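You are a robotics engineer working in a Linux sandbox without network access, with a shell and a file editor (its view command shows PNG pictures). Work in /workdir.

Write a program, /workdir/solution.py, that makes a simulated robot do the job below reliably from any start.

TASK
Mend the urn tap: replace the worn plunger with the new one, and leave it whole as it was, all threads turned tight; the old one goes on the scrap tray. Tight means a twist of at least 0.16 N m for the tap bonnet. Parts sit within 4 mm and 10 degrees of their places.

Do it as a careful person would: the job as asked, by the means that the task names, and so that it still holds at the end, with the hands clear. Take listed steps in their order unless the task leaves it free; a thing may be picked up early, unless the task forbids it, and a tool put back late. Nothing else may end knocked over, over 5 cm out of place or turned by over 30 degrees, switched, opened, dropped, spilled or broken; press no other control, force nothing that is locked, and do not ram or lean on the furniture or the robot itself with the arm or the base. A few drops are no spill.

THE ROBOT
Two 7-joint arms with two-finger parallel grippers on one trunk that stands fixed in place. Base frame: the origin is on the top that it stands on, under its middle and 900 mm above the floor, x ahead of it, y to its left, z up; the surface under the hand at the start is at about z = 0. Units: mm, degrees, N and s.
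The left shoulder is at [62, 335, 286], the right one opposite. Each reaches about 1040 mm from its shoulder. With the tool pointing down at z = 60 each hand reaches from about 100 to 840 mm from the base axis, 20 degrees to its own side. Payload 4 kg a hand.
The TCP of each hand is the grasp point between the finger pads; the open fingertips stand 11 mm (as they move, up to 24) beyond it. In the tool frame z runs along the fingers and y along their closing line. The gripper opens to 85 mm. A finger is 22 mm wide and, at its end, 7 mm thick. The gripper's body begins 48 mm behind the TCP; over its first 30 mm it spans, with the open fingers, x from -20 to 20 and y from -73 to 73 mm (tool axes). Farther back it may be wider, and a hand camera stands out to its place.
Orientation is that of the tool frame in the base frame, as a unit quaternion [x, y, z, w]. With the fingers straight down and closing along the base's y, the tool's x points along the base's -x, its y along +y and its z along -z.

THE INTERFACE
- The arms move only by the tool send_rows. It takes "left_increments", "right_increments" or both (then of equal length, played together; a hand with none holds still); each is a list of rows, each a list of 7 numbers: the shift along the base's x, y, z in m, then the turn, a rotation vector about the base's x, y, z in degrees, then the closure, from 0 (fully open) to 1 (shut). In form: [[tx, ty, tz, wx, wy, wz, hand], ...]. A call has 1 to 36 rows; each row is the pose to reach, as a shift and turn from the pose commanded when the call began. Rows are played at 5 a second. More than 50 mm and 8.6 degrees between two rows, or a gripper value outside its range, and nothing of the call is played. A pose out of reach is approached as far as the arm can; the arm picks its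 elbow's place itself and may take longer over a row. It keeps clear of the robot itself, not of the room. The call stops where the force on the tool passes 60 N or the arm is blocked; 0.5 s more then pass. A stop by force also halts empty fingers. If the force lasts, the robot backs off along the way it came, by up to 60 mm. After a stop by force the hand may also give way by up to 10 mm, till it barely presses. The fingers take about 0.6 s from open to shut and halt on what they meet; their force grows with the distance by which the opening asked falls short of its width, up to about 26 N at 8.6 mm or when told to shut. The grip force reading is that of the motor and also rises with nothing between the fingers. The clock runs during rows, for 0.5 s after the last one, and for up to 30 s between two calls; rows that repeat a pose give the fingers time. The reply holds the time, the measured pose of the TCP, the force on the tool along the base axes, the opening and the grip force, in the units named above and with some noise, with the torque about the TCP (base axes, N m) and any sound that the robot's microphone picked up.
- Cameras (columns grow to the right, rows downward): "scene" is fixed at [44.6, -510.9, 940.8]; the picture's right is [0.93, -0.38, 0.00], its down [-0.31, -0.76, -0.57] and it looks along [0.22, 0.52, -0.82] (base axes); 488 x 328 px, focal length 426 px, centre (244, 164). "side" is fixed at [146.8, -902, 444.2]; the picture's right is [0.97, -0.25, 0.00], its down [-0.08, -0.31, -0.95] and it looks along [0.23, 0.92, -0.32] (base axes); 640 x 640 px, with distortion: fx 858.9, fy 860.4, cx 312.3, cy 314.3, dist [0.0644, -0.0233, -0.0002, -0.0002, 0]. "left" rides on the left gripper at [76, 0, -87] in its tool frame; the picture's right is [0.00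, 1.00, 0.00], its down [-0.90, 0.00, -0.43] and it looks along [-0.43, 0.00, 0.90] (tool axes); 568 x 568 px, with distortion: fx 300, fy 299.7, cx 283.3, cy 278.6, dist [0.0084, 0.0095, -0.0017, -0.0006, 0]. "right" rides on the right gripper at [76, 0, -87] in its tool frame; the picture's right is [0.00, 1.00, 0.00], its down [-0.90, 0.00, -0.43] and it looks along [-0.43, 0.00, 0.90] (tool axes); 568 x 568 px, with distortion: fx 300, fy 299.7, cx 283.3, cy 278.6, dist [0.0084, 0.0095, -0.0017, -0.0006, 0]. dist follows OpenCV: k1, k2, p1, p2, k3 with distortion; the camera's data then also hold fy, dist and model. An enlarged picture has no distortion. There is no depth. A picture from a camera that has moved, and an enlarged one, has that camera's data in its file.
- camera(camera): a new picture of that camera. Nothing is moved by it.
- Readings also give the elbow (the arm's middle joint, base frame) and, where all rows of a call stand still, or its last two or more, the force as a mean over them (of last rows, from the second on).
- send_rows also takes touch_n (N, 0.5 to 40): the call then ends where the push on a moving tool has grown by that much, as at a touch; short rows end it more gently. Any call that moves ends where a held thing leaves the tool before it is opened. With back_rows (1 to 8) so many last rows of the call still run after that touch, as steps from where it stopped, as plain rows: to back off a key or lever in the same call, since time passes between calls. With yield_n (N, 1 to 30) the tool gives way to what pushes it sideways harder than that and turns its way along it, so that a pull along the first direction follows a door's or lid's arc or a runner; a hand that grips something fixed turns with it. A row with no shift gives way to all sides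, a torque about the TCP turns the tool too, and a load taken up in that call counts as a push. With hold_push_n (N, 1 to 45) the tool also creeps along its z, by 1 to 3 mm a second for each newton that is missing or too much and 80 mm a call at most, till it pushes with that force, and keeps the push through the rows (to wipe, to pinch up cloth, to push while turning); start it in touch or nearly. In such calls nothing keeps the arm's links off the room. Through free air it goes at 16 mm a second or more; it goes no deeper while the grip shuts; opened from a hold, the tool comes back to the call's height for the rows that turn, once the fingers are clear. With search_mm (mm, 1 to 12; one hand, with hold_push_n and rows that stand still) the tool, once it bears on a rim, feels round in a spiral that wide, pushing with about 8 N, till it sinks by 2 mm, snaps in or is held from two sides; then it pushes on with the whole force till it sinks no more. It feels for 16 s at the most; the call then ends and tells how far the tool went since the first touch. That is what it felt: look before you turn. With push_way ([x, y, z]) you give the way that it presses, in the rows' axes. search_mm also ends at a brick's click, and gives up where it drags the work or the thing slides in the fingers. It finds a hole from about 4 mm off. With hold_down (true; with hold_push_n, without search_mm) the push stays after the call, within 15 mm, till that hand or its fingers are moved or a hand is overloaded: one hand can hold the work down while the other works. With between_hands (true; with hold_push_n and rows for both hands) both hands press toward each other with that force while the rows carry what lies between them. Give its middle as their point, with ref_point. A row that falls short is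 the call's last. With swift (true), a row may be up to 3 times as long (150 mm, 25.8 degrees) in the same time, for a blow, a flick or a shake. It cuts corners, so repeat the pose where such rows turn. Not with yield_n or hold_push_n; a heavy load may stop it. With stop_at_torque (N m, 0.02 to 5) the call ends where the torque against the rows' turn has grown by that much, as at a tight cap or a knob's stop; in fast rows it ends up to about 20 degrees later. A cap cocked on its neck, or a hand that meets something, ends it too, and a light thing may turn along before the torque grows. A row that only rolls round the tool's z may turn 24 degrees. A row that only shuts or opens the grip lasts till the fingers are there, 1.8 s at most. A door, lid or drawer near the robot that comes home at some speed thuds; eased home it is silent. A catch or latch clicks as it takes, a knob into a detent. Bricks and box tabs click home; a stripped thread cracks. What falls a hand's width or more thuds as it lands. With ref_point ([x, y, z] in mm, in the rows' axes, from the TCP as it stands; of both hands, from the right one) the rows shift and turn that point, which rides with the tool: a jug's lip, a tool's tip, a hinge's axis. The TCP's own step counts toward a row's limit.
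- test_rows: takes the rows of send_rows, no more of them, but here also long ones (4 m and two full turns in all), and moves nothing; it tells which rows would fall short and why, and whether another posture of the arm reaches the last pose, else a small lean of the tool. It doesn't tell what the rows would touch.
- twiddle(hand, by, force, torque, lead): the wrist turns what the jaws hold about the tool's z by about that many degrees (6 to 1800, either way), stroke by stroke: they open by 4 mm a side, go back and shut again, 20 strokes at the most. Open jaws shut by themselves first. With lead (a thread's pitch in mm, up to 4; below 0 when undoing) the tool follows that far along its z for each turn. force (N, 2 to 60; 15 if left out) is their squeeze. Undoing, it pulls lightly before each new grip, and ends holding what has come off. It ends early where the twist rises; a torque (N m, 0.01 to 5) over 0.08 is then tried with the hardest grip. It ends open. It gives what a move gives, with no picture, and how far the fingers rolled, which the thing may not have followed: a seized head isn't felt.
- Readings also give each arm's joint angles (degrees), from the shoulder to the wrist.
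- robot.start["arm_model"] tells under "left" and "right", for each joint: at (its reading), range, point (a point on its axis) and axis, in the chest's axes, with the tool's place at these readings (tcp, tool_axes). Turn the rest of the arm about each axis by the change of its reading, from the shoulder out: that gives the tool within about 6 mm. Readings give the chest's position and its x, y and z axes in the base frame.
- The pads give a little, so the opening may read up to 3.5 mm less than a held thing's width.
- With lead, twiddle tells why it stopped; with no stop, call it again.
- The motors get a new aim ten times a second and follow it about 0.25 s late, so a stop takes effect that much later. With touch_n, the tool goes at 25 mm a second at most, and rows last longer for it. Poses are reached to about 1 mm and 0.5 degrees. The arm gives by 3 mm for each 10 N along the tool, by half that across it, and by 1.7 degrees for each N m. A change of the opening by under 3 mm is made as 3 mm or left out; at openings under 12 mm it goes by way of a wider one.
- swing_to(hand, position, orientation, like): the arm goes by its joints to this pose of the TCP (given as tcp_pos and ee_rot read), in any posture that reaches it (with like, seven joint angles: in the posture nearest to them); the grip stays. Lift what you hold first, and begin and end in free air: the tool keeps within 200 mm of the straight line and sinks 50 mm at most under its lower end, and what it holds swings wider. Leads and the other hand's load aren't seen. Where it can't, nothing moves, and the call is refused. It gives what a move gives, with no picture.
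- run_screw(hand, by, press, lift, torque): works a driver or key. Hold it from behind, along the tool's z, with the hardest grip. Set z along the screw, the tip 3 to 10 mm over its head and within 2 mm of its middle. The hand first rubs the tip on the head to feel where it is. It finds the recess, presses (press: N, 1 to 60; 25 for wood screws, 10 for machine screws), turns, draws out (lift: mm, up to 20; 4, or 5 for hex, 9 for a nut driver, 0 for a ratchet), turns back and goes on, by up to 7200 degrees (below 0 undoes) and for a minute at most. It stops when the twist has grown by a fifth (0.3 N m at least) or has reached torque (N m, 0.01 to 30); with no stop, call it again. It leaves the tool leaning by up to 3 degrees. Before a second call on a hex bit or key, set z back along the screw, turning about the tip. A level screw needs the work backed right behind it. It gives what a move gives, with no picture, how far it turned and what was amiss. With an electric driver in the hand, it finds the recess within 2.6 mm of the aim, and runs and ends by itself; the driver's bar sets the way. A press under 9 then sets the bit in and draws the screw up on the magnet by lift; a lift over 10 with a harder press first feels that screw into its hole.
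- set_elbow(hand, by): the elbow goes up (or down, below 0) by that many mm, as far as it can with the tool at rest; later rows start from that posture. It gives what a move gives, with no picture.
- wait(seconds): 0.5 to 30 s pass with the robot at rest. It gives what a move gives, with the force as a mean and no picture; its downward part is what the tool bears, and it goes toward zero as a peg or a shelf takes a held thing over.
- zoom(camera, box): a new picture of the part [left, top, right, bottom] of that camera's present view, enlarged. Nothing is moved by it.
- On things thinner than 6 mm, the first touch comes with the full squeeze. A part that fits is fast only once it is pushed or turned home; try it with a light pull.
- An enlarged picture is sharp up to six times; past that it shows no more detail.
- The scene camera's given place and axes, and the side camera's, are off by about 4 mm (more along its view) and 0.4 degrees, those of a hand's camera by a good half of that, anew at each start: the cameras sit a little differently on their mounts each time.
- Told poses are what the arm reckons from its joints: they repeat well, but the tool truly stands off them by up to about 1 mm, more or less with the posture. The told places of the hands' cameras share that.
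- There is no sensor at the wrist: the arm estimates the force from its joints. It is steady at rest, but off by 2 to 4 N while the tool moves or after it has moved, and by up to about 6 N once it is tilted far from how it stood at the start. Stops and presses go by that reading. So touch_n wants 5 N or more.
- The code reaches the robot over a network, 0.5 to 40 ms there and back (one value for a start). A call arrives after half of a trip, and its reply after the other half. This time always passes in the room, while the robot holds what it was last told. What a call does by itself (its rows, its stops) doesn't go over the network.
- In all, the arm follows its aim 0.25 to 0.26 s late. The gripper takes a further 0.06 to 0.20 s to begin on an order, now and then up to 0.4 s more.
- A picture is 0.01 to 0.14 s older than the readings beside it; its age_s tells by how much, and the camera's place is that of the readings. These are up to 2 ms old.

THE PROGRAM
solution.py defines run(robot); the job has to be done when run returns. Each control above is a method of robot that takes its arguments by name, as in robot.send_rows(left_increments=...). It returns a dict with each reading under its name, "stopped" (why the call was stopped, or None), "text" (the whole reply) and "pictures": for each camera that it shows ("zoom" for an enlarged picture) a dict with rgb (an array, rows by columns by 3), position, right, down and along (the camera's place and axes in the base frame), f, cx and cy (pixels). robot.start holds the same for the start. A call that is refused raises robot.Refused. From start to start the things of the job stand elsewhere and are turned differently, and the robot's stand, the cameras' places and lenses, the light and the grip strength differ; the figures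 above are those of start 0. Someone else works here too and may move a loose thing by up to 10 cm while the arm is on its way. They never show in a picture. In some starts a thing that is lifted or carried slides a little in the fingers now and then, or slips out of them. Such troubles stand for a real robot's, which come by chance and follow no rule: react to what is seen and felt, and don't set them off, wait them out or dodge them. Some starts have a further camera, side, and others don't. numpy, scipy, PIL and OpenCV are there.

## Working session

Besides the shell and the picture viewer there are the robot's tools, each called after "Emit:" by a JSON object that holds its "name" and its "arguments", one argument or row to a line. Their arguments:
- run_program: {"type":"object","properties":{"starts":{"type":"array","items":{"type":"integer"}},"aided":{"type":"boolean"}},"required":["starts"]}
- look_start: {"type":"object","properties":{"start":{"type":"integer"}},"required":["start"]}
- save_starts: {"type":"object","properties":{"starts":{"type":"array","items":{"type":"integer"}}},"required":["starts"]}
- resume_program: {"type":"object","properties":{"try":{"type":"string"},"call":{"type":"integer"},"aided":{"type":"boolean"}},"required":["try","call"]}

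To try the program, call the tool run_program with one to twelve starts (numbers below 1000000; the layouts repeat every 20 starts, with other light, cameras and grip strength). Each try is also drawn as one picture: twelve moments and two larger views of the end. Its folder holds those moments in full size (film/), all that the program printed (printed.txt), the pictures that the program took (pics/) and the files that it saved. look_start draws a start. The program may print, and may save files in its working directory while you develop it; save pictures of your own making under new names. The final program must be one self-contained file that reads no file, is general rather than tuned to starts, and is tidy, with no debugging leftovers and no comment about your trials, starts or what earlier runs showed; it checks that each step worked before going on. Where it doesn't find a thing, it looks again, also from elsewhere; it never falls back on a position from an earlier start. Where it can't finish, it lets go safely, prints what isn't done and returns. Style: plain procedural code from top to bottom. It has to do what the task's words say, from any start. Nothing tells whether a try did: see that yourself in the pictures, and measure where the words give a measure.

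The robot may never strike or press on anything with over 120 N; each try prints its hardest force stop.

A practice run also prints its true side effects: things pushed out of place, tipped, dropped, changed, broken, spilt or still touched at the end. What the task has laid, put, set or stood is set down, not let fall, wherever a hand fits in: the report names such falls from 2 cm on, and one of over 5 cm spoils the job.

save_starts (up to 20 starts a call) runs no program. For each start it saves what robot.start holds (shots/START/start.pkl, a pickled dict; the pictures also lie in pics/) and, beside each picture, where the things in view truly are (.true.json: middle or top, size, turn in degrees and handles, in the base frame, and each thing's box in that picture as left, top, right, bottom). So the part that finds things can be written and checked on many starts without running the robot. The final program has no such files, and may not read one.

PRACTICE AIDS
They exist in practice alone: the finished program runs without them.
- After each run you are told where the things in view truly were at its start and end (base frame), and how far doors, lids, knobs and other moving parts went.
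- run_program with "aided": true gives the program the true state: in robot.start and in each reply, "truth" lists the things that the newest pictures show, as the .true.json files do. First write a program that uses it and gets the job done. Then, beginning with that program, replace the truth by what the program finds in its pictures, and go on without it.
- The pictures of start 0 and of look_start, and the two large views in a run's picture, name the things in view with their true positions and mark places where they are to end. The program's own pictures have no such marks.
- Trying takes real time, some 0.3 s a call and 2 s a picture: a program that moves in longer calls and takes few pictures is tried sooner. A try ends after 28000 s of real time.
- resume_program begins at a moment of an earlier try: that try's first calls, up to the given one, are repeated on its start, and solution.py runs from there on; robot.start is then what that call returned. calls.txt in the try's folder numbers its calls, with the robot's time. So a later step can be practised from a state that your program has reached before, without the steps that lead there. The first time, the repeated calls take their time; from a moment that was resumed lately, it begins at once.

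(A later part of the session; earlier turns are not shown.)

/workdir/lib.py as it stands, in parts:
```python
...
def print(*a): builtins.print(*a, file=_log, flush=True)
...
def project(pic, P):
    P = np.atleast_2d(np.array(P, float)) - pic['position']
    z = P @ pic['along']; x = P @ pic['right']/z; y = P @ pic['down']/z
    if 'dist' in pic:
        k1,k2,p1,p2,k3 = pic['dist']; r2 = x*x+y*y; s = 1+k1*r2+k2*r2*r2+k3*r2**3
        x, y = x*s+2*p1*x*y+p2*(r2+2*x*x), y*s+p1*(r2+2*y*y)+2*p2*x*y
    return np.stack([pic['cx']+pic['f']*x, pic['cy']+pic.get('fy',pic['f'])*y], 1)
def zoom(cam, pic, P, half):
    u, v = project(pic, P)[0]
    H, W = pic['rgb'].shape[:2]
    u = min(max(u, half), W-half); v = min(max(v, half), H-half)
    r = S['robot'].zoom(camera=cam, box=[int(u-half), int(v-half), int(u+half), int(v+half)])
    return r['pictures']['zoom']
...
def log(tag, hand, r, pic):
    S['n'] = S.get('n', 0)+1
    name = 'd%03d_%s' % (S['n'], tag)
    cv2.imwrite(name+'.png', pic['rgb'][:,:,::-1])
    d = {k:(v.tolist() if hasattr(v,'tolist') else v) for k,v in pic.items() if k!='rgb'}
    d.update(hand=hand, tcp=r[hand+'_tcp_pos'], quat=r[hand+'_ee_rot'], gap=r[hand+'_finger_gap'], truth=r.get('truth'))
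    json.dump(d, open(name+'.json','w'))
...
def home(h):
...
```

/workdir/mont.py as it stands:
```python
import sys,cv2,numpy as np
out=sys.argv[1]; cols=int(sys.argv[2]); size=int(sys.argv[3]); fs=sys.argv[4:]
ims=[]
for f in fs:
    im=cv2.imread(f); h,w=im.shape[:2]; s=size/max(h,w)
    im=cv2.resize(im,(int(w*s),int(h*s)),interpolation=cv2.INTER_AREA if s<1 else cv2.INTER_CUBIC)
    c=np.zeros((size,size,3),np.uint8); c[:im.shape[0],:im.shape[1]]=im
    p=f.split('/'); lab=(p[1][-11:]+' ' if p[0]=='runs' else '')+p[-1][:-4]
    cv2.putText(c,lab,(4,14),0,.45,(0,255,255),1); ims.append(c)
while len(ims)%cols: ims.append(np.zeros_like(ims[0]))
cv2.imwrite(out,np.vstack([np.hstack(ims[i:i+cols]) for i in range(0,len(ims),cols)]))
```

```bash
cd /workdir; for d in runs/013*; do echo $d $(grep -h "grip tap bonnet" $d/log.txt | awk '{print "gripN",$NF}') $(tail -2 $d/log.txt | awk '{print $(NF>3?7:2)}' | tr '\n' ' '); grep -A7 '!!\|Traceback' $d/log.txt | cut -c1-220 | grep '!!\|^   \|Error' | head -14; done
```

```text
runs/013_start1 -51.0 -51.0
!! STOP worn plunger None t0 133.2
    t=134 [339.3, -64.1, 135.0] yaw 179.2 F [0.7, 0.7, 1.6] Mz 0.1 g 0.0 30.6 
      T worn plunger [339.0, -63.0, 36.0] -51.0 0 [0.0, 72.0]
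    t=138 [339.4, -64.1, 135.0] yaw 179.2 F [0.6, 0.5, 1.6] Mz 0.1 g 0.0 30.2 
      T worn plunger [339.0, -63.0, 36.0] -51.0 0 [0.0, 72.0]
      T worn plunger [339.0, -63.0, 36.0] -51.0 0 [0.0, 72.0]
      T worn plunger [339.0, -63.0, 36.0] -51.0 0 [0.0, 72.0]
runs/013_start10 gripN 24.9 -19.0 -19.0
runs/013_start11 -110.0 -110.0
!! STOP new plunger None t0 161.6
    t=162 [204.6, 303.8, 159.9] yaw 178.9 F [-0.9, 1.1, 2.3] Mz -0.13 g 0.0 17.9 
      T new plunger [203.0, 306.0, 40.0] -110.0 0 [4.0, 76.0]
    t=166 [204.6, 303.8, 159.9] yaw 178.9 F [-1.0, 1.1, 2.4] Mz -0.14 g 0.0 17.9 
      T new plunger [203.0, 306.0, 40.0] -110.0 0 [4.0, 76.0]
      T new plunger [203.0, 306.0, 40.0] -110.0 0 [4.0, 76.0]
      T new plunger [203.0, 306.0, 40.0] -110.0 0 [4.0, 76.0]
runs/013_start12 gripN 32.3 -147.0 -149.0
runs/013_start3 gripN 31.4 -28.0 -27.0
runs/013_start4 gripN 44.7 44.0 -134.0
!! SLID tap bonnet (array([0.5, 0.6, 4.2]), 0) [ 0.9 -1.4  4.5] 1 t 214.9 217.9 tcp [371.3 -72.  204.5]
      T tap bonnet [371.0, -71.0, 143.0] 43.0 0 [98.0, 188.0]
      T tap bonnet [371.0, -71.0, 135.0] 44.0 0 [90.0, 180.0]
runs/013_start6 gripN 38.6 50.0 -59.0
!! SLID tap bonnet (array([-0.2,  1. ,  4.3]), 1) [-1.7 -0.3  3.7] 1 t 198.2 200.9 tcp [162.7 -30.4 204.7]
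      T tap bonnet [161.0, -32.0, 160.0] -62.0 1 [115.0, 206.0]
      T tap bonnet [265.0, -92.0, 24.0] 50.0 116 [-14.0, 62.0]
runs/013_start7 gripN 35.8 -129.0 -129.0
!! SLID new plunger (array([ 0.3, -0.4, 32.1]), 0) [ 0.5  0.1 35.3] 0 t 166.9 169.0 tcp [351.4 -79.9 185.3]
      T new plunger [352.0, -80.0, 102.0] -106.0 0 [66.0, 138.0]
      T tap spring [351.0, -79.0, 105.0] -129.0 0 [88.0, 122.0]
runs/013_start8 gripN 26.5 -45.0 -43.0
!! SLID tap spring (array([ 0.2, -0.7, 23. ]), 0) [ 0.4  0.2 33.8] 0 t 190.5 192.6 tcp [ 272.4 -157.8  189.8]
!! SLID tap spring (array([ 0.4,  0.2, 33.8]), 0) [ 0.7 -0.  31.7] 0 t 192.6 194.1 tcp [260.1 -18.  189.7]
      T tap spring [261.0, -18.0, 105.0] -37.0 0 [88.0, 122.0]
      T tap bonnet [261.0, -19.0, 143.0] -46.0 0 [98.0, 188.0]
      T tap bonnet [261.0, -19.0, 135.0] -45.0 0 [90.0, 180.0]
runs/013_start9 -107.0 -107.0
!! STOP new plunger None t0 158.4
    t=159 [216.2, 252.5, 140.2] yaw 179.0 F [1.5, -0.4, -0.1] Mz -0.05 g 0.0 20.5 
      T new plunger [216.0, 253.0, 40.0] -107.0 0 [4.0, 76.0]
    t=163 [216.2, 252.5, 140.2] yaw 179.0 F [1.4, -0.4, -0.1] Mz -0.05 g 0.0 20.5 
      T new plunger [216.0, 253.0, 40.0] -107.0 0 [4.0, 76.0]
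      T new plunger [216.0, 253.0, 40.0] -107.0 0 [4.0, 76.0]
      T new plunger [216.0, 253.0, 40.0] -107.0 0 [4.0, 76.0]
```

```bash
cd /workdir; for s in 1 6 9 11; do echo == $s; cut -c1-230 runs/013_start$s/log.txt | sed "s/\['stopped in row/[/; s/: the force on the tool changed.*/ touch/" | tail -n +4 | grep -v "^undo\|T tap bonnet.*13[67].0\]" | head -19; done; sed -n 88,104p runs/013_start9/calls.txt | tr '\n' ';'
```

```text
== 1
pull t=94 [286.6, 66.1, 151.2] yaw -95.1 F [-1.0, -0.8, -0.1] Mz -0.16 g 40.8 38.0 
      T tap bonnet [286.0, 66.0, 147.0] -49.0 0 [102.0, 192.0]
put tap bonnet t=104 [167.1, 137.6, 57.8] yaw 179.2 F [-0.6, 0.6, 0.8] Mz -0.21 g 40.8 37.5 
      T tap bonnet [169.0, 137.0, 45.0] -136.0 0 [0.0, 90.0]
grip tap spring t=112 [286.4, 65.0, 147.0] yaw 179.0 F [0.2, -1.0, 2.7] Mz -0.16 g 9.6 37.9 
put tap spring t=119 [338.8, -64.0, 80.2] yaw 178.9 F [-0.3, 1.4, 3.2] Mz -0.14 g 9.6 37.7 [ 2 (left hand) touch
      T tap spring [339.0, -63.0, 39.0] -51.0 0 [22.0, 56.0]
grip worn plunger t=133 [339.3, -64.1, 135.0] yaw 179.2 F [0.7, 0.5, 1.5] Mz 0.1 g 0.0 30.6 
!! STOP worn plunger None t0 133.2
    t=134 [339.3, -64.1, 135.0] yaw 179.2 F [0.7, 0.7, 1.6] Mz 0.1 g 0.0 30.6 
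      T worn plunger [339.0, -63.0, 36.0] -51.0 0 [0.0, 72.0]
    t=138 [339.4, -64.1, 135.0] yaw 179.2 F [0.6, 0.5, 1.6] Mz 0.1 g 0.0 30.2 
      T worn plunger [339.0, -63.0, 36.0] -51.0 0 [0.0, 72.0]
      T worn plunger [339.0, -63.0, 36.0] -51.0 0 [0.0, 72.0]
      T worn plunger [339.0, -63.0, 36.0] -51.0 0 [0.0, 72.0]
== 6
pull t=91 [162.4, -29.7, 150.5] yaw -95.1 F [-0.3, 0.8, -0.4] Mz 0.1 g 41.2 38.4 
      T tap bonnet [162.0, -31.0, 146.0] -56.0 1 [101.0, 191.0]
put tap bonnet t=101 [142.4, 119.1, 50.0] yaw 178.7 F [-0.9, 0.9, 1.4] Mz 0.09 g 41.2 38.6 [ 6 (left hand) touch
      T tap bonnet [145.0, 118.0, 45.0] -141.0 0 [0.0, 90.0]
grip tap spring t=111 [162.5, -30.3, 128.5] yaw 178.7 F [-0.3, -0.1, 0.1] Mz 0.11 g 19.6 38.9 
put tap spring t=118 [287.5, -113.6, 40.5] yaw 178.9 F [-0.8, 0.8, 1.9] Mz 0.07 g 19.6 38.9 [ 7 (left hand) touch
      T tap spring [287.0, -113.0, 17.0] -59.0 0 [0.0, 34.0]
grip worn plunger t=134 [161.6, -29.8, 134.7] yaw 178.9 F [-2.0, -0.2, 2.0] Mz 0.04 g 10.0 38.4 
put worn plunger t=143 [235.6, -254.1, 111.4] yaw 179.0 F [-0.8, -0.1, 0.7] Mz -0.17 g 9.6 38.6 
      T worn plunger [236.0, -255.0, 40.0] -46.0 0 [4.0, 76.0]
grip new plunger t=162 [300.3, 195.7, 73.0] yaw 179.1 F [-0.9, 1.4, 1.0] Mz 0.0 g 10.0 38.9 
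insert t=170 [163.0, -29.5, 162.4] yaw 179.2 F [-0.6, 0.0, 1.5] Mz -0.01 g 10.0 38.4 [ 8 (left hand) touch
      T new plunger [161.0, -31.0, 130.0] -98.0 1 [94.0, 166.0]
grip tap spring t=180 [286.4, -113.0, 40.1] yaw 179.3 F [-1.1, 0.9, 0.6] Mz 0.08 g 19.6 38.9 
spring on t=185 [161.2, -30.1, 182.2] yaw 179.2 F [-0.8, 0.3, 0.1] Mz -0.04 g 19.6 39.2 [ 5 (left hand) touch
      T tap spring [105.0, -150.0, 9.0] -11.0 90 [-3.0, 22.0]
grip tap bonnet t=196 [145.1, 118.2, 49.8] yaw 179.1 F [-0.5, 1.2, 0.4] Mz 0.0 g 41.2 38.6 
!! SLID tap bonnet (array([-0.2,  1. ,  4.3]), 1) [-1.7 -0.3  3.7] 1 t 198.2 200.9 tcp [162.7 -30.4 204.7]
bonnet on t=205 [161.4, -30.5, 164.2] yaw -102.5 F [-0.5, 0.0, 1.5] Mz -0.06 g 41.2 38.7 [ 17 (left hand) touch
== 9
pull t=92 [160.9, 11.8, 151.4] yaw -94.8 F [0.0, 0.8, -0.7] Mz -0.02 g 41.1 26.1 
      T tap bonnet [161.0, 12.0, 146.0] -54.0 0 [101.0, 191.0]
put tap bonnet t=100 [314.9, -33.1, 49.9] yaw 179.2 F [0.5, 0.3, -0.8] Mz -0.04 g 41.1 25.8 [ 7 (left hand) touch
      T tap bonnet [315.0, -33.0, 45.0] -140.0 0 [0.0, 90.0]
grip tap spring t=109 [160.5, 11.1, 128.0] yaw 179.1 F [0.5, 0.1, -1.4] Mz -0.14 g 19.6 25.8 
put tap spring t=117 [307.9, 73.2, 39.9] yaw 179.1 F [-0.5, 0.6, -0.7] Mz 0.01 g 19.6 25.6 [ 7 (left hand) touch
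      T tap spring [309.0, 73.0, 17.0] -58.0 0 [0.0, 34.0]
grip worn plunger t=130 [160.9, 10.7, 134.7] yaw 179.0 F [0.0, 0.2, 2.2] Mz 0.11 g 10.0 26.1 
put worn plunger t=139 [200.6, -194.5, 103.5] yaw 179.0 F [-0.7, -0.1, 0.9] Mz 0.0 g 10.0 25.9 
      T worn plunger [201.0, -195.0, 40.0] -55.0 0 [4.0, 76.0]
grip new plunger t=158 [216.2, 252.5, 140.2] yaw 179.0 F [1.5, -0.3, -0.1] Mz -0.06 g 0.0 21.0 
!! STOP new plunger None t0 158.4
    t=159 [216.2, 252.5, 140.2] yaw 179.0 F [1.5, -0.4, -0.1] Mz -0.05 g 0.0 20.5 
      T new plunger [216.0, 253.0, 40.0] -107.0 0 [4.0, 76.0]
    t=163 [216.2, 252.5, 140.2] yaw 179.0 F [1.4, -0.4, -0.1] Mz -0.05 g 0.0 20.5 
      T new plunger [216.0, 253.0, 40.0] -107.0 0 [4.0, 76.0]
      T new plunger [216.0, 253.0, 40.0] -107.0 0 [4.0, 76.0]
      T new plunger [216.0, 253.0, 40.0] -107.0 0 [4.0, 76.0]
== 11
pull t=95 [280.0, 126.9, 150.8] yaw -94.9 F [-0.2, -0.8, 1.5] Mz -0.01 g 40.8 24.3 
      T tap bonnet [279.0, 127.0, 146.0] -137.0 0 [101.0, 191.0]
put tap bonnet t=103 [343.6, 251.8, 49.8] yaw 179.2 F [-0.3, -1.1, 3.7] Mz -0.08 g 40.8 24.9 [ 6 (left hand) touch
      T tap bonnet [343.0, 252.0, 45.0] 137.0 0 [0.0, 90.0]
grip tap spring t=112 [279.8, 126.8, 128.0] yaw 179.2 F [-0.1, -0.3, 2.0] Mz -0.08 g 19.2 24.9 
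put tap spring t=120 [145.1, 157.9, 108.8] yaw 178.9 F [-0.6, 0.7, 1.5] Mz -0.09 g 19.2 24.9 
      T tap spring [146.0, 159.0, 17.0] -154.0 0 [0.0, 34.0]
grip worn plunger t=135 [279.5, 126.4, 135.2] yaw 179.1 F [-0.6, 0.1, 0.6] Mz 0.06 g 9.5 24.6 
put worn plunger t=144 [148.8, -88.1, 73.4] yaw 179.1 F [-1.1, 0.5, 2.1] Mz -0.12 g 9.5 24.7 [ 6 (right hand) touch
      T worn plunger [150.0, -88.0, 40.0] -138.0 0 [4.0, 76.0]
grip new plunger t=162 [204.6, 303.8, 159.9] yaw 178.9 F [-1.0, 1.1, 2.3] Mz -0.14 g 0.0 18.3 
!! STOP new plunger None t0 161.6
    t=162 [204.6, 303.8, 159.9] yaw 178.9 F [-0.9, 1.1, 2.3] Mz -0.13 g 0.0 17.9 
      T new plunger [203.0, 306.0, 40.0] -110.0 0 [4.0, 76.0]
    t=166 [204.6, 303.8, 159.9] yaw 178.9 F [-1.0, 1.1, 2.4] Mz -0.14 g 0.0 17.9 
      T new plunger [203.0, 306.0, 40.0] -110.0 0 [4.0, 76.0]
      T new plunger [203.0, 306.0, 40.0] -110.0 0 [4.0, 76.0]
      T new plunger [203.0, 306.0, 40.0] -110.0 0 [4.0, 76.0]
88 142.4 s send_rows;89 144.5 s send_rows;90 148.2 s send_rows;91 150.1 s send_rows;92 150.1 s zoom;93 151.2 s send_rows;94 153.2 s send_rows;95 153.2 s camera;96 154.0 s send_rows;97 156.1 s send_rows;98 156.1 s zoom;99 157.1 s send_rows;100 158.4 s send_rows;101 159.1 s send_rows;102 162.6 s wait;103 162.6 s camera;104 164.4 s send_rows;
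```

```bash
cd /workdir; python3 mont.py tmp/m.png 5 360 runs/013_start1/d*over_tap_spring.png runs/013_start1/d*held_tap_spring.png runs/013_start1/d*over_worn*.png runs/013_start9/d*_empty.png runs/013_start9/d*over_new*.png runs/013_start6/d*held_new*.png runs/013_start6/d*fitted_new.png runs/013_start6/d*fitted_spring.png runs/013_start6/d*done.png; ls runs/013_start6 | tr '\n' ' '
```

```text
calls.txt d001_survey.json d001_survey.png d002_cal.json d002_cal.png d003_cal.json d003_cal.png d004_cal.json d004_cal.png d005_cal.json d005_cal.png d006_cal.json d006_cal.png d007_cal.json d007_cal.png d008_held_tap_bonnet.json d008_held_tap_bonnet.png d009_open.json d009_open.png d010_over_tap_spring.json d010_over_tap_spring.png d011_held_tap_spring.json d011_held_tap_spring.png d012_over_worn_plunger.json d012_over_worn_plunger.png d013_held_worn.json d013_held_worn.png d014_tray.json d014_tray.png d015_scrapped.json d015_scrapped.png d016_empty.json d016_empty.png d017_spares.json d017_spares.png d018_over_new_plunger.json d018_over_new_plunger.png d019_held_new_plunger.json d019_held_new_plunger.png d020_fitted_new.json d020_fitted_new.png d021_parked.json d021_parked.png d022_over_tap_spring.json d022_over_tap_spring.png d023_held_tap_spring.json d023_held_tap_spring.png d024_fitted_spring.json d024_fitted_spring.png d025_parked.json d025_parked.png d026_over_tap_bonnet.json d026_over_tap_bonnet.png d027_held_tap_bonnet.json d027_held_tap_bonnet.png d028_done.json d028_done.png film film.png log.txt pics printed.txt solution.py 
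```

View /workdir/tmp/m.png

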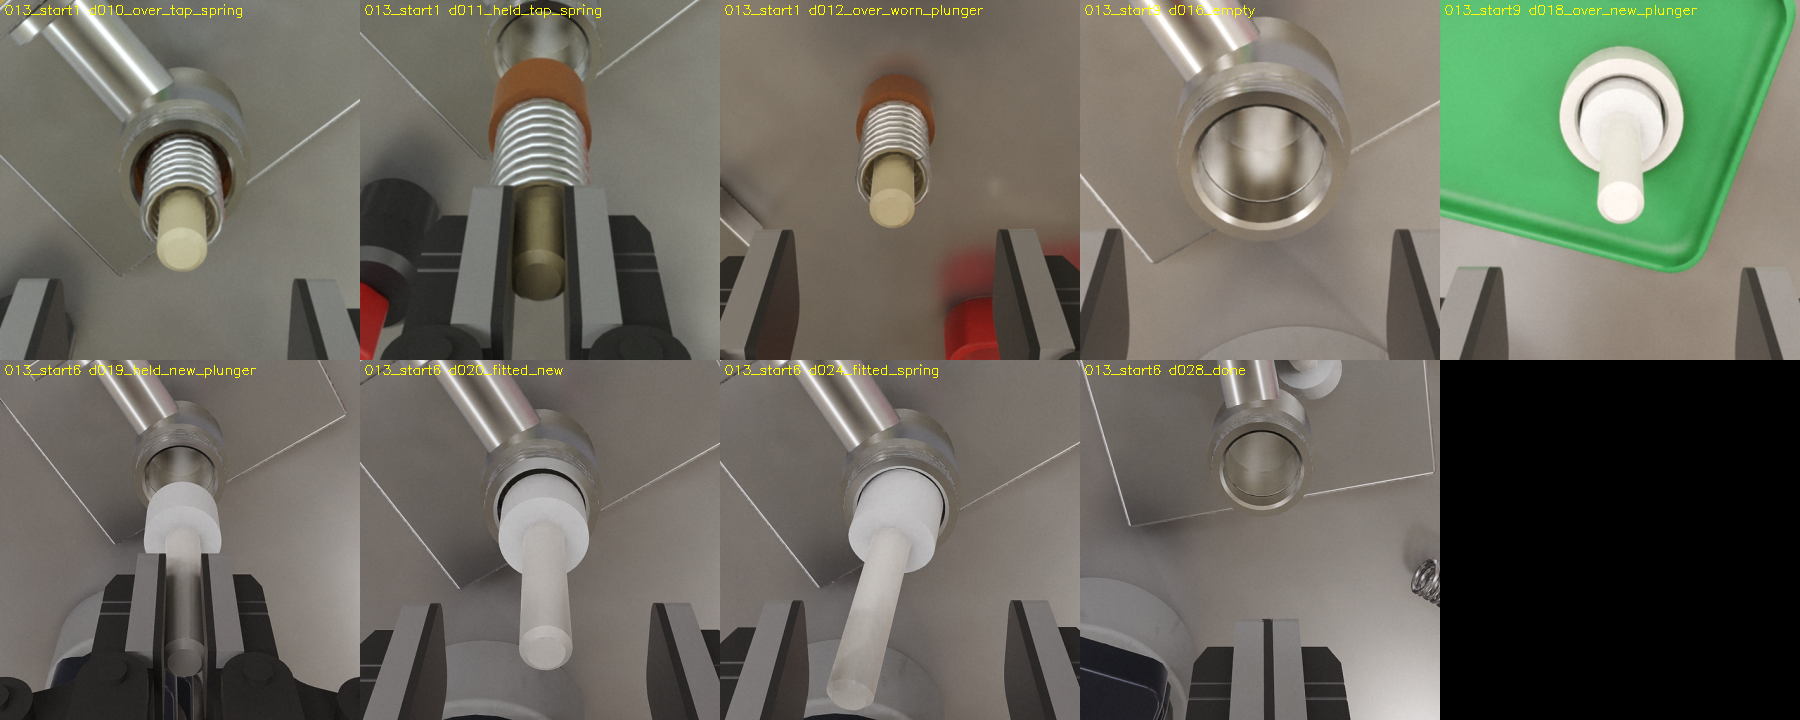

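```bash
cd /workdir; python3 mont.py tmp/m.png 4 450 $(for s in 013_start1 012_start2 013_start4 012_start5 013_start7 013_start10 013_start11 013_start12; do echo runs/$s/d001_survey.png; done); grep -h "short\|reach" runs/013_start9/log.txt | head -3
```

```text
(no output)
```

View /workdir/tmp/m.png

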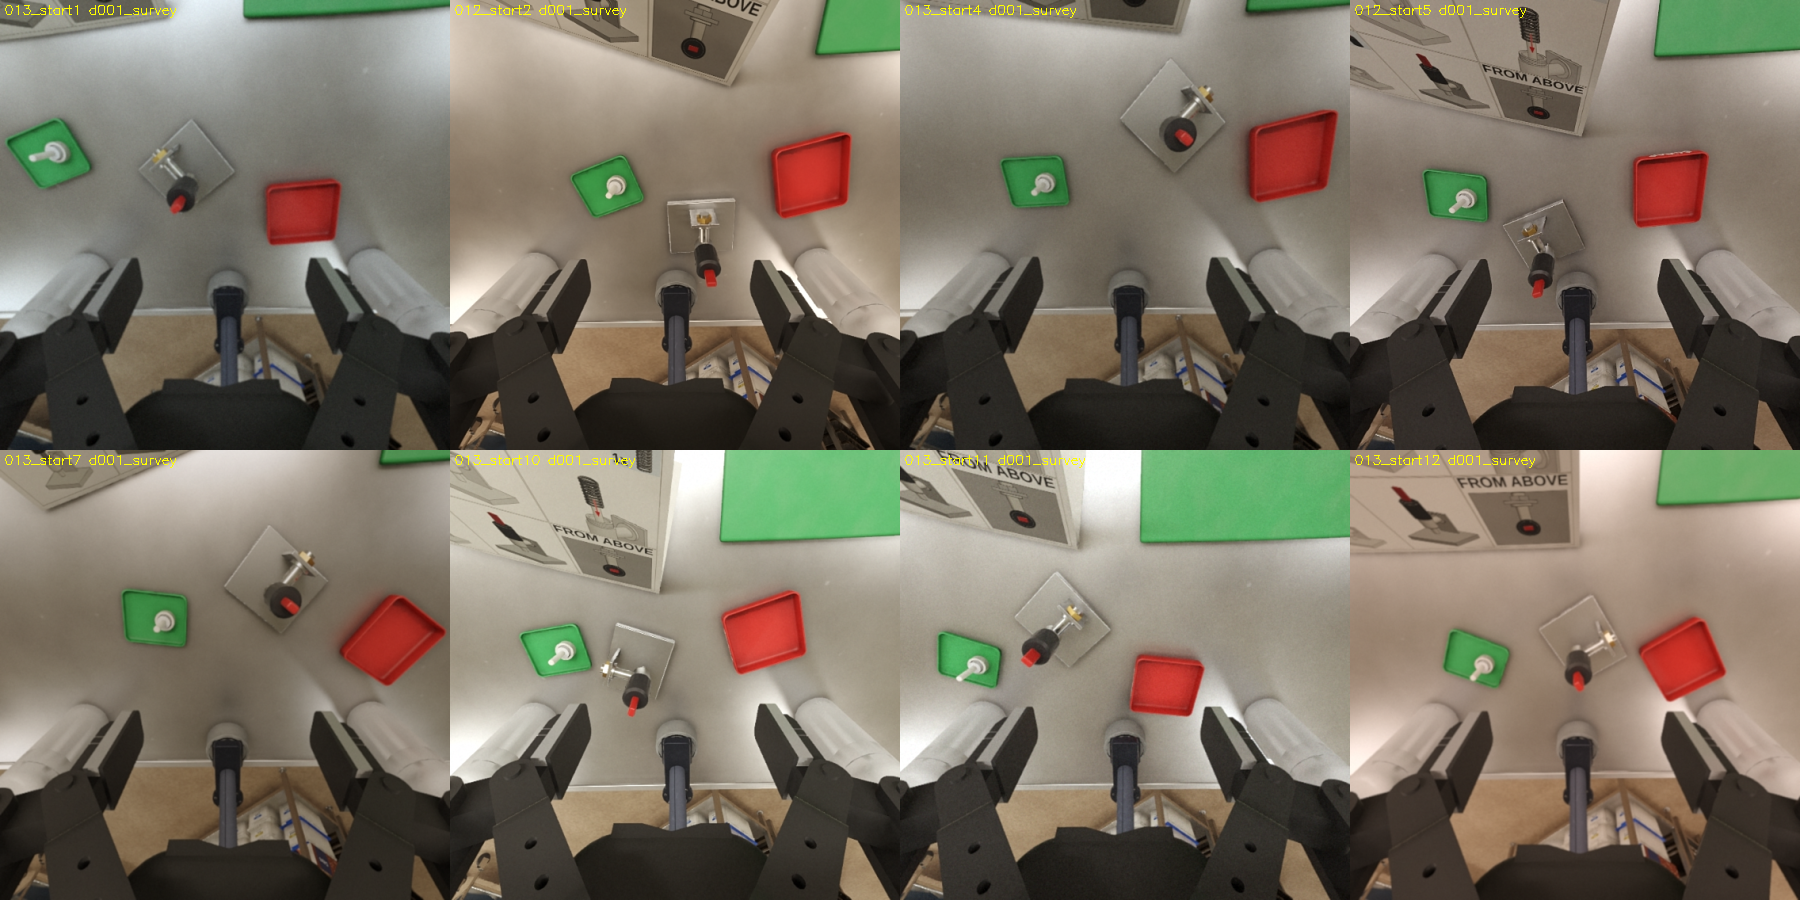

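```bash
cd /workdir
cat > vis.py <<'EOF'
import math
import cv2
import numpy as np
from scipy.spatial.transform import Rotation

UP = np.array([0.0, 0.0, 1.0])
SHAPES = {
    'bonnet': [(20, 0), (20, 56), (16, 60), (7, 60), (7, 90)],
    'plunger': [(8, 0), (11.5, 5), (11.5, 22), (5, 22), (5, 70.5), (3.5, 72)],
    'spring': [(9.5, 1), (9.5, 33)],
    'neck': [(16, 90), (16, 99), (15, 100)],
}
RINGS = {
    'bonnet': [(20, 0), (20, 56), (16, 60)],
    'plunger': [(8, 0), (11.5, 5), (11.5, 22), (5, 70.5), (3.5, 72)],
    'spring': [(9.5, 1), (9.5, 33), (7.5, 33)],
    'neck': [(16, 99), (13.3, 100), (12.3, 99)],
}
SIDES = {
    'bonnet': [(20, 35, 56)],
    'plunger': [(11.5, 5, 22), (5, 24, 70)],
    'spring': [(9.5, 1, 33)],
    'neck': [],
}

def unit(v):
    return v / np.linalg.norm(v, axis=-1, keepdims=True)

def project(pic, points):
    rel = np.asarray(points, float) - pic['position']
    depth = np.maximum(rel @ pic['along'], 1.0)
    x, y = rel @ pic['right'] / depth, rel @ pic['down'] / depth
    if 'dist' in pic:
        k1, k2, p1, p2, k3 = pic['dist']
        r2 = x * x + y * y
        s = 1 + r2 * (k1 + r2 * (k2 + r2 * k3))
        x, y = x * s + 2 * p1 * x * y + p2 * (r2 + 2 * x * x), y * s + p1 * (r2 + 2 * y * y) + 2 * p2 * x * y
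    return np.stack([pic['cx'] + pic['f'] * x, pic['cy'] + pic.get('fy', pic['f']) * y], -1)

def sample(image, pixels):
    flat = pixels.reshape(-1, pixels.shape[-2], 2).astype(np.float32)
    out = cv2.remap(image, flat[..., 0], flat[..., 1], cv2.INTER_LINEAR, borderMode=cv2.BORDER_REPLICATE)
    return out.reshape(pixels.shape[:-1] + image.shape[2:])

def fingertip(gap):
    return math.sqrt(57.15 ** 2 - (gap / 2 - 5.3) ** 2) - 32.8

def inside_part(shape, foot, axis, points):
    radii, heights = np.array(SHAPES[shape], float).T
    rel = points - foot
    along = rel @ axis
    off = np.linalg.norm(rel - along[..., None] * axis, axis=-1)
    return (along > heights[0]) & (along < heights[-1] - 0.2) & (off < np.interp(along, heights + 1e-3 * np.arange(len(radii)), radii) - 0.25)

def inside_gripper(pic, points):
    x, y, z = np.moveaxis((points - pic['tcp']) @ pic['tool'], -1, 0)
    x, y, half, tip = abs(x), abs(y), pic['gap'] / 2, fingertip(pic['gap'])
    pads = (x < 12) & (y > half - 1.2) & (y < half + 14) & (z < tip + 1)
    links = (x < 21) & (y > half - 1.2) & (y < 75) & (z < tip - 36)
    return pads | links | ((x < 38) & (y < 75) & (z < -47))

def outline(pic, shape, foot, axis, hiders=(), spacing=1.0):
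    """Points on the edges of a round part that this picture can show, and the edges' directions."""
    towards = pic['position'] - foot
    front = towards - (towards @ axis) * axis + 1e-6 * np.cross(axis, [0.3, 0.5, 0.8])
    distance = np.linalg.norm(front)
    front = front / distance
    side = np.cross(axis, front)
    points, ways, tags = [], [], []
    for k, (radius, height) in enumerate(RINGS[shape]):
        turn = np.linspace(0, 2 * np.pi, max(12, int(2 * np.pi * radius / spacing)), endpoint=False)[:, None]
        points.append(foot + height * axis + radius * (np.cos(turn) * front + np.sin(turn) * side))
        ways.append(np.cos(turn) * side - np.sin(turn) * front)
        tags += [k] * len(turn)
    for k, (radius, low, high) in enumerate(SIDES[shape]):
        if distance > 1.3 * radius:
            heights = np.arange(low + 1, high, 1.5 * spacing)[:, None]
            for sign in (-1, 1):
                out = radius / distance * front + sign * math.sqrt(1 - (radius / distance) ** 2) * side
                points.append(foot + heights * axis + radius * out)
                ways.append(np.tile(axis, (len(heights), 1)))
                tags += [10 + k] * len(heights)
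    points, ways, tags = np.vstack(points), np.vstack(ways), np.array(tags)
    rays = points[:, None] + unit(pic['position'] - points)[:, None] * np.geomspace(0.8, 130, 50)[:, None]
    hidden = inside_part(shape, foot, axis, rays)
    for other in hiders:
        hidden |= inside_part(*other, rays)
    if 'tcp' in pic:
        hidden |= inside_gripper(pic, rays)
    pixels = project(pic, points)
    shown = ~hidden.any(1) & (pixels > 3).all(1) & (pixels < np.array(pic['rgb'].shape[1::-1]) - 4).all(1)
    outline.tags = tags[shown]
    return points[shown], ways[shown]

def normals(pic, points, ways):
    pixels = project(pic, points)
    tangent = unit(project(pic, points + 0.1 * ways) - pixels + 1e-9)
    return pixels, tangent[:, ::-1] * [1, -1]

def edge_offsets(pic, pixels, normal, width):
    """How far along its normal the nearest strong edge lies from each pixel, and its strength."""
    if 'smooth' not in pic:
        pic['smooth'] = cv2.GaussianBlur(np.log(pic['rgb'].astype(np.float32) + 25), (0, 0), 1.0)
    steps = np.arange(-math.ceil(width) - 1, math.ceil(width) + 1.1, 0.5)
    line = pixels[:, None] + steps[:, None] * normal[:, None]
    tangent = (normal[:, ::-1] * [1, -1])[:, None]
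    profile = sum(sample(pic['smooth'], line + k * tangent) for k in (-3, -1.5, 0, 1.5, 3)) / 5
    slope = np.linalg.norm(profile[:, 2:] - profile[:, :-2], axis=-1)
    steps = steps[1:-1]
    peak = (slope[:, 1:-1] >= slope[:, :-2]) & (slope[:, 1:-1] > slope[:, 2:])
    best = 1 + np.argmax(peak * np.sqrt(slope[:, 1:-1]) * np.exp(-0.8 * (steps[1:-1] / width) ** 2), 1)
    rows = np.arange(len(best))
    before, at, after = slope[rows, best - 1], slope[rows, best], slope[rows, best + 1]
    shift = np.clip(0.5 * (before - after) / np.minimum(before - 2 * at + after, -1e-9), -0.5, 0.5)
    return steps[best] + 0.5 * shift, at * peak[rows, best - 1]
EOF
cat > ds.py <<'EOF'
import json,glob,cv2,numpy as np
from vis import *
def load(f):
    d=json.load(open(f[:-4]+'.json') if f.endswith('.png') else open(f))
    p={k:(np.array(v,float) if k in('position','right','down','along','dist','tcp') else v) for k,v in d.items()}
    p['rgb']=cv2.imread(f.rsplit('.',1)[0]+'.png')[:,:,::-1].copy()
    p['tool']=Rotation.from_quat(d['quat']).as_matrix(); p['file']=f
    return p
def true(p,name):
    for t in p['truth'] or []:
        if t['name']==name: return t
def tfoot(p,name):
    t=true(p,name); return np.array(t['centre'])-[0,0,t['size'][2]/2]
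def draw(p,items,scale=1):
    im=cv2.resize(p['rgb'][:,:,::-1],None,fx=scale,fy=scale,interpolation=cv2.INTER_CUBIC)
    for pts,col in items:
        for u,v in project(p,pts): cv2.circle(im,(int(((u+.5)*scale-.5)*16),int(((v+.5)*scale-.5)*16)),12,col,-1,cv2.LINE_AA,4)
    return im
def sheet(ims,cols,name='tmp/m.png',size=None):
    if size: ims=[cv2.resize(i,(size,size),interpolation=cv2.INTER_AREA) for i in ims]
    ims=list(ims)
    while len(ims)%cols: ims.append(np.zeros_like(ims[0]))
    cv2.imwrite(name,np.vstack([np.hstack(ims[i:i+cols]) for i in range(0,len(ims),cols)]))
RUNS=sorted(glob.glob('runs/012_*')+glob.glob('runs/013_*'))
EOF
cat >> vis.py <<'EOF'

def fit(pic, shape, foot, axis, frame, spread, hiders=(), widths=(2.0, 1.2, 0.7, 0.5, 0.4), pivot=0.0):
    """Moves a part's outline onto the picture's edges. Spread: how far it may shift along and turn about the frame's axes."""
    spread = np.array(spread, float)
    start, state, share = foot + pivot * axis, np.zeros(6), 0.0
    first_axis = axis
    for width in widths:
        points, ways = outline(pic, shape, foot, axis, hiders)
        if len(points) < 15:
            return foot, axis, 0.0
        centre = foot + pivot * axis
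        scale = pic['f'] / np.linalg.norm(points - pic['position'], axis=1).mean()
        pixels, normal = normals(pic, points, ways)
        offset, strength = edge_offsets(pic, pixels, normal, max(2.0, width * scale))
        moves = [np.tile(e, (len(points), 1)) for e in frame.T] + [np.cross(np.radians(e), points - centre) for e in frame.T]
        slopes = np.stack([((project(pic, points + 0.1 * m) - pixels) * normal).sum(1) * 10 for m in moves], 1) * spread
        noise, step = max(0.7, 0.25 * width * scale), np.zeros(6)
        for _ in range(6):
            miss = (offset - slopes @ step) / noise
            weight = np.minimum(strength / 0.03, 1) / (1 + miss ** 2) / (4 * noise ** 2)
            step = np.linalg.solve(slopes.T @ (weight[:, None] * slopes) + np.eye(6), slopes.T @ (weight * offset) - state)
        state += step
        axis = Rotation.from_rotvec(frame @ (state * spread)[3:], degrees=True).apply(first_axis)
        foot = start + frame @ (state * spread)[:3] - pivot * axis
        left = offset - slopes @ step
        share = np.mean((abs(left) < max(1.2, 0.3 * scale)) & (strength > 0.012))
    fit.last = (points, ways, normal, left / scale, strength, outline.tags)
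    return foot, axis, share

def scan(pic, shape, foot, axis, shifts, hiders=(), blur=0.6):
    """For each shift of the part, how well its outline runs along the picture's edges (0 to 1)."""
    points, ways = outline(pic, shape, foot, axis, hiders, spacing=2.0)
    if len(points) < 12:
        return np.zeros(len(shifts))
    sigma = round(max(0.7, blur * pic['f'] / np.linalg.norm(foot - pic['position'])), 0) or 0.7
    if sigma not in pic:
        smooth = cv2.GaussianBlur(np.log(pic['rgb'].astype(np.float32) + 25), (0, 0), sigma)
        gx, gy = cv2.Sobel(smooth, -1, 1, 0, scale=sigma / 8), cv2.Sobel(smooth, -1, 0, 1, scale=sigma / 8)
        xx, yy, xy = (gx * gx).sum(2), (gy * gy).sum(2), (gx * gy).sum(2)
        pic[sigma] = np.dstack([xx - yy, 2 * xy]) / (xx + yy + 0.03 ** 2)[..., None]
    normal = normals(pic, points, ways)[1]
    doubled = np.stack([normal[:, 0] ** 2 - normal[:, 1] ** 2, 2 * normal[:, 0] * normal[:, 1]], 1)
    return (sample(pic[sigma], project(pic, points + shifts[:, None])) * doubled).sum(2).mean(1)

def grid(radius, step, a=(1, 0, 0), b=(0, 1, 0)):
    ticks = np.arange(-radius, radius + 1e-6, step)
    return (ticks[:, None, None] * np.array(a, float) + ticks[None, :, None] * np.array(b, float)).reshape(-1, 3)
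EOF
cat > t1.py <<'EOF'
from ds import *
ims=[]
for tag,shape,name,n in (('cal','bonnet','tap bonnet',0),('over_worn_plunger','plunger','worn plunger',0),('over_new_plunger','plunger','new plunger',0),('over_tap_spring','spring','tap spring',1),('empty','neck',None,0),('over_tap_bonnet','bonnet','tap bonnet',0)):
    p=load(sorted(glob.glob('runs/013_start3/d*_%s.png'%tag))[n])
    foot=tfoot(p,name) if name else np.array([326,12,0.])
    hid=[('neck',np.array([326,12,0.]),UP)] if 'worn' in tag else []
    g=grid(8,.5); s=scan(p,shape,foot,UP,g,hid); f0=foot+g[s.argmax()]
    f,a,q=fit(p,shape,f0,UP,np.eye(3),[2,2,3,.1,.1,.1],hid)
    print(tag,s.max().round(2),(f0-foot),(f-foot).round(2),round(q,2))
    ims.append(draw(p,[(fit.last[0],(255,128,0))]))
sheet(ims,3)
EOF
python3 t1.py
```

```text
cal 0.66 [-0.5 -1.   0. ] [ 1.37 -1.12  3.77] 0.84
over_worn_plunger 0.68 [ 2.  -0.5  0. ] [ 6.04 -0.74  7.94] 0.78
over_new_plunger 0.72 [-0.5 -1.5  0. ] [ 0.86 -1.69  3.24] 0.75
over_tap_spring 0.63 [-1.5 -2.   0. ] [-3.37 -1.96 -3.43] 0.89
empty 0.73 [-2. -1.  0.] [-1.26 -0.96  0.92] 0.9
over_tap_bonnet 0.71 [ 1.5 -1.5  0. ] [ 2.9  -1.57  3.89] 0.8
```

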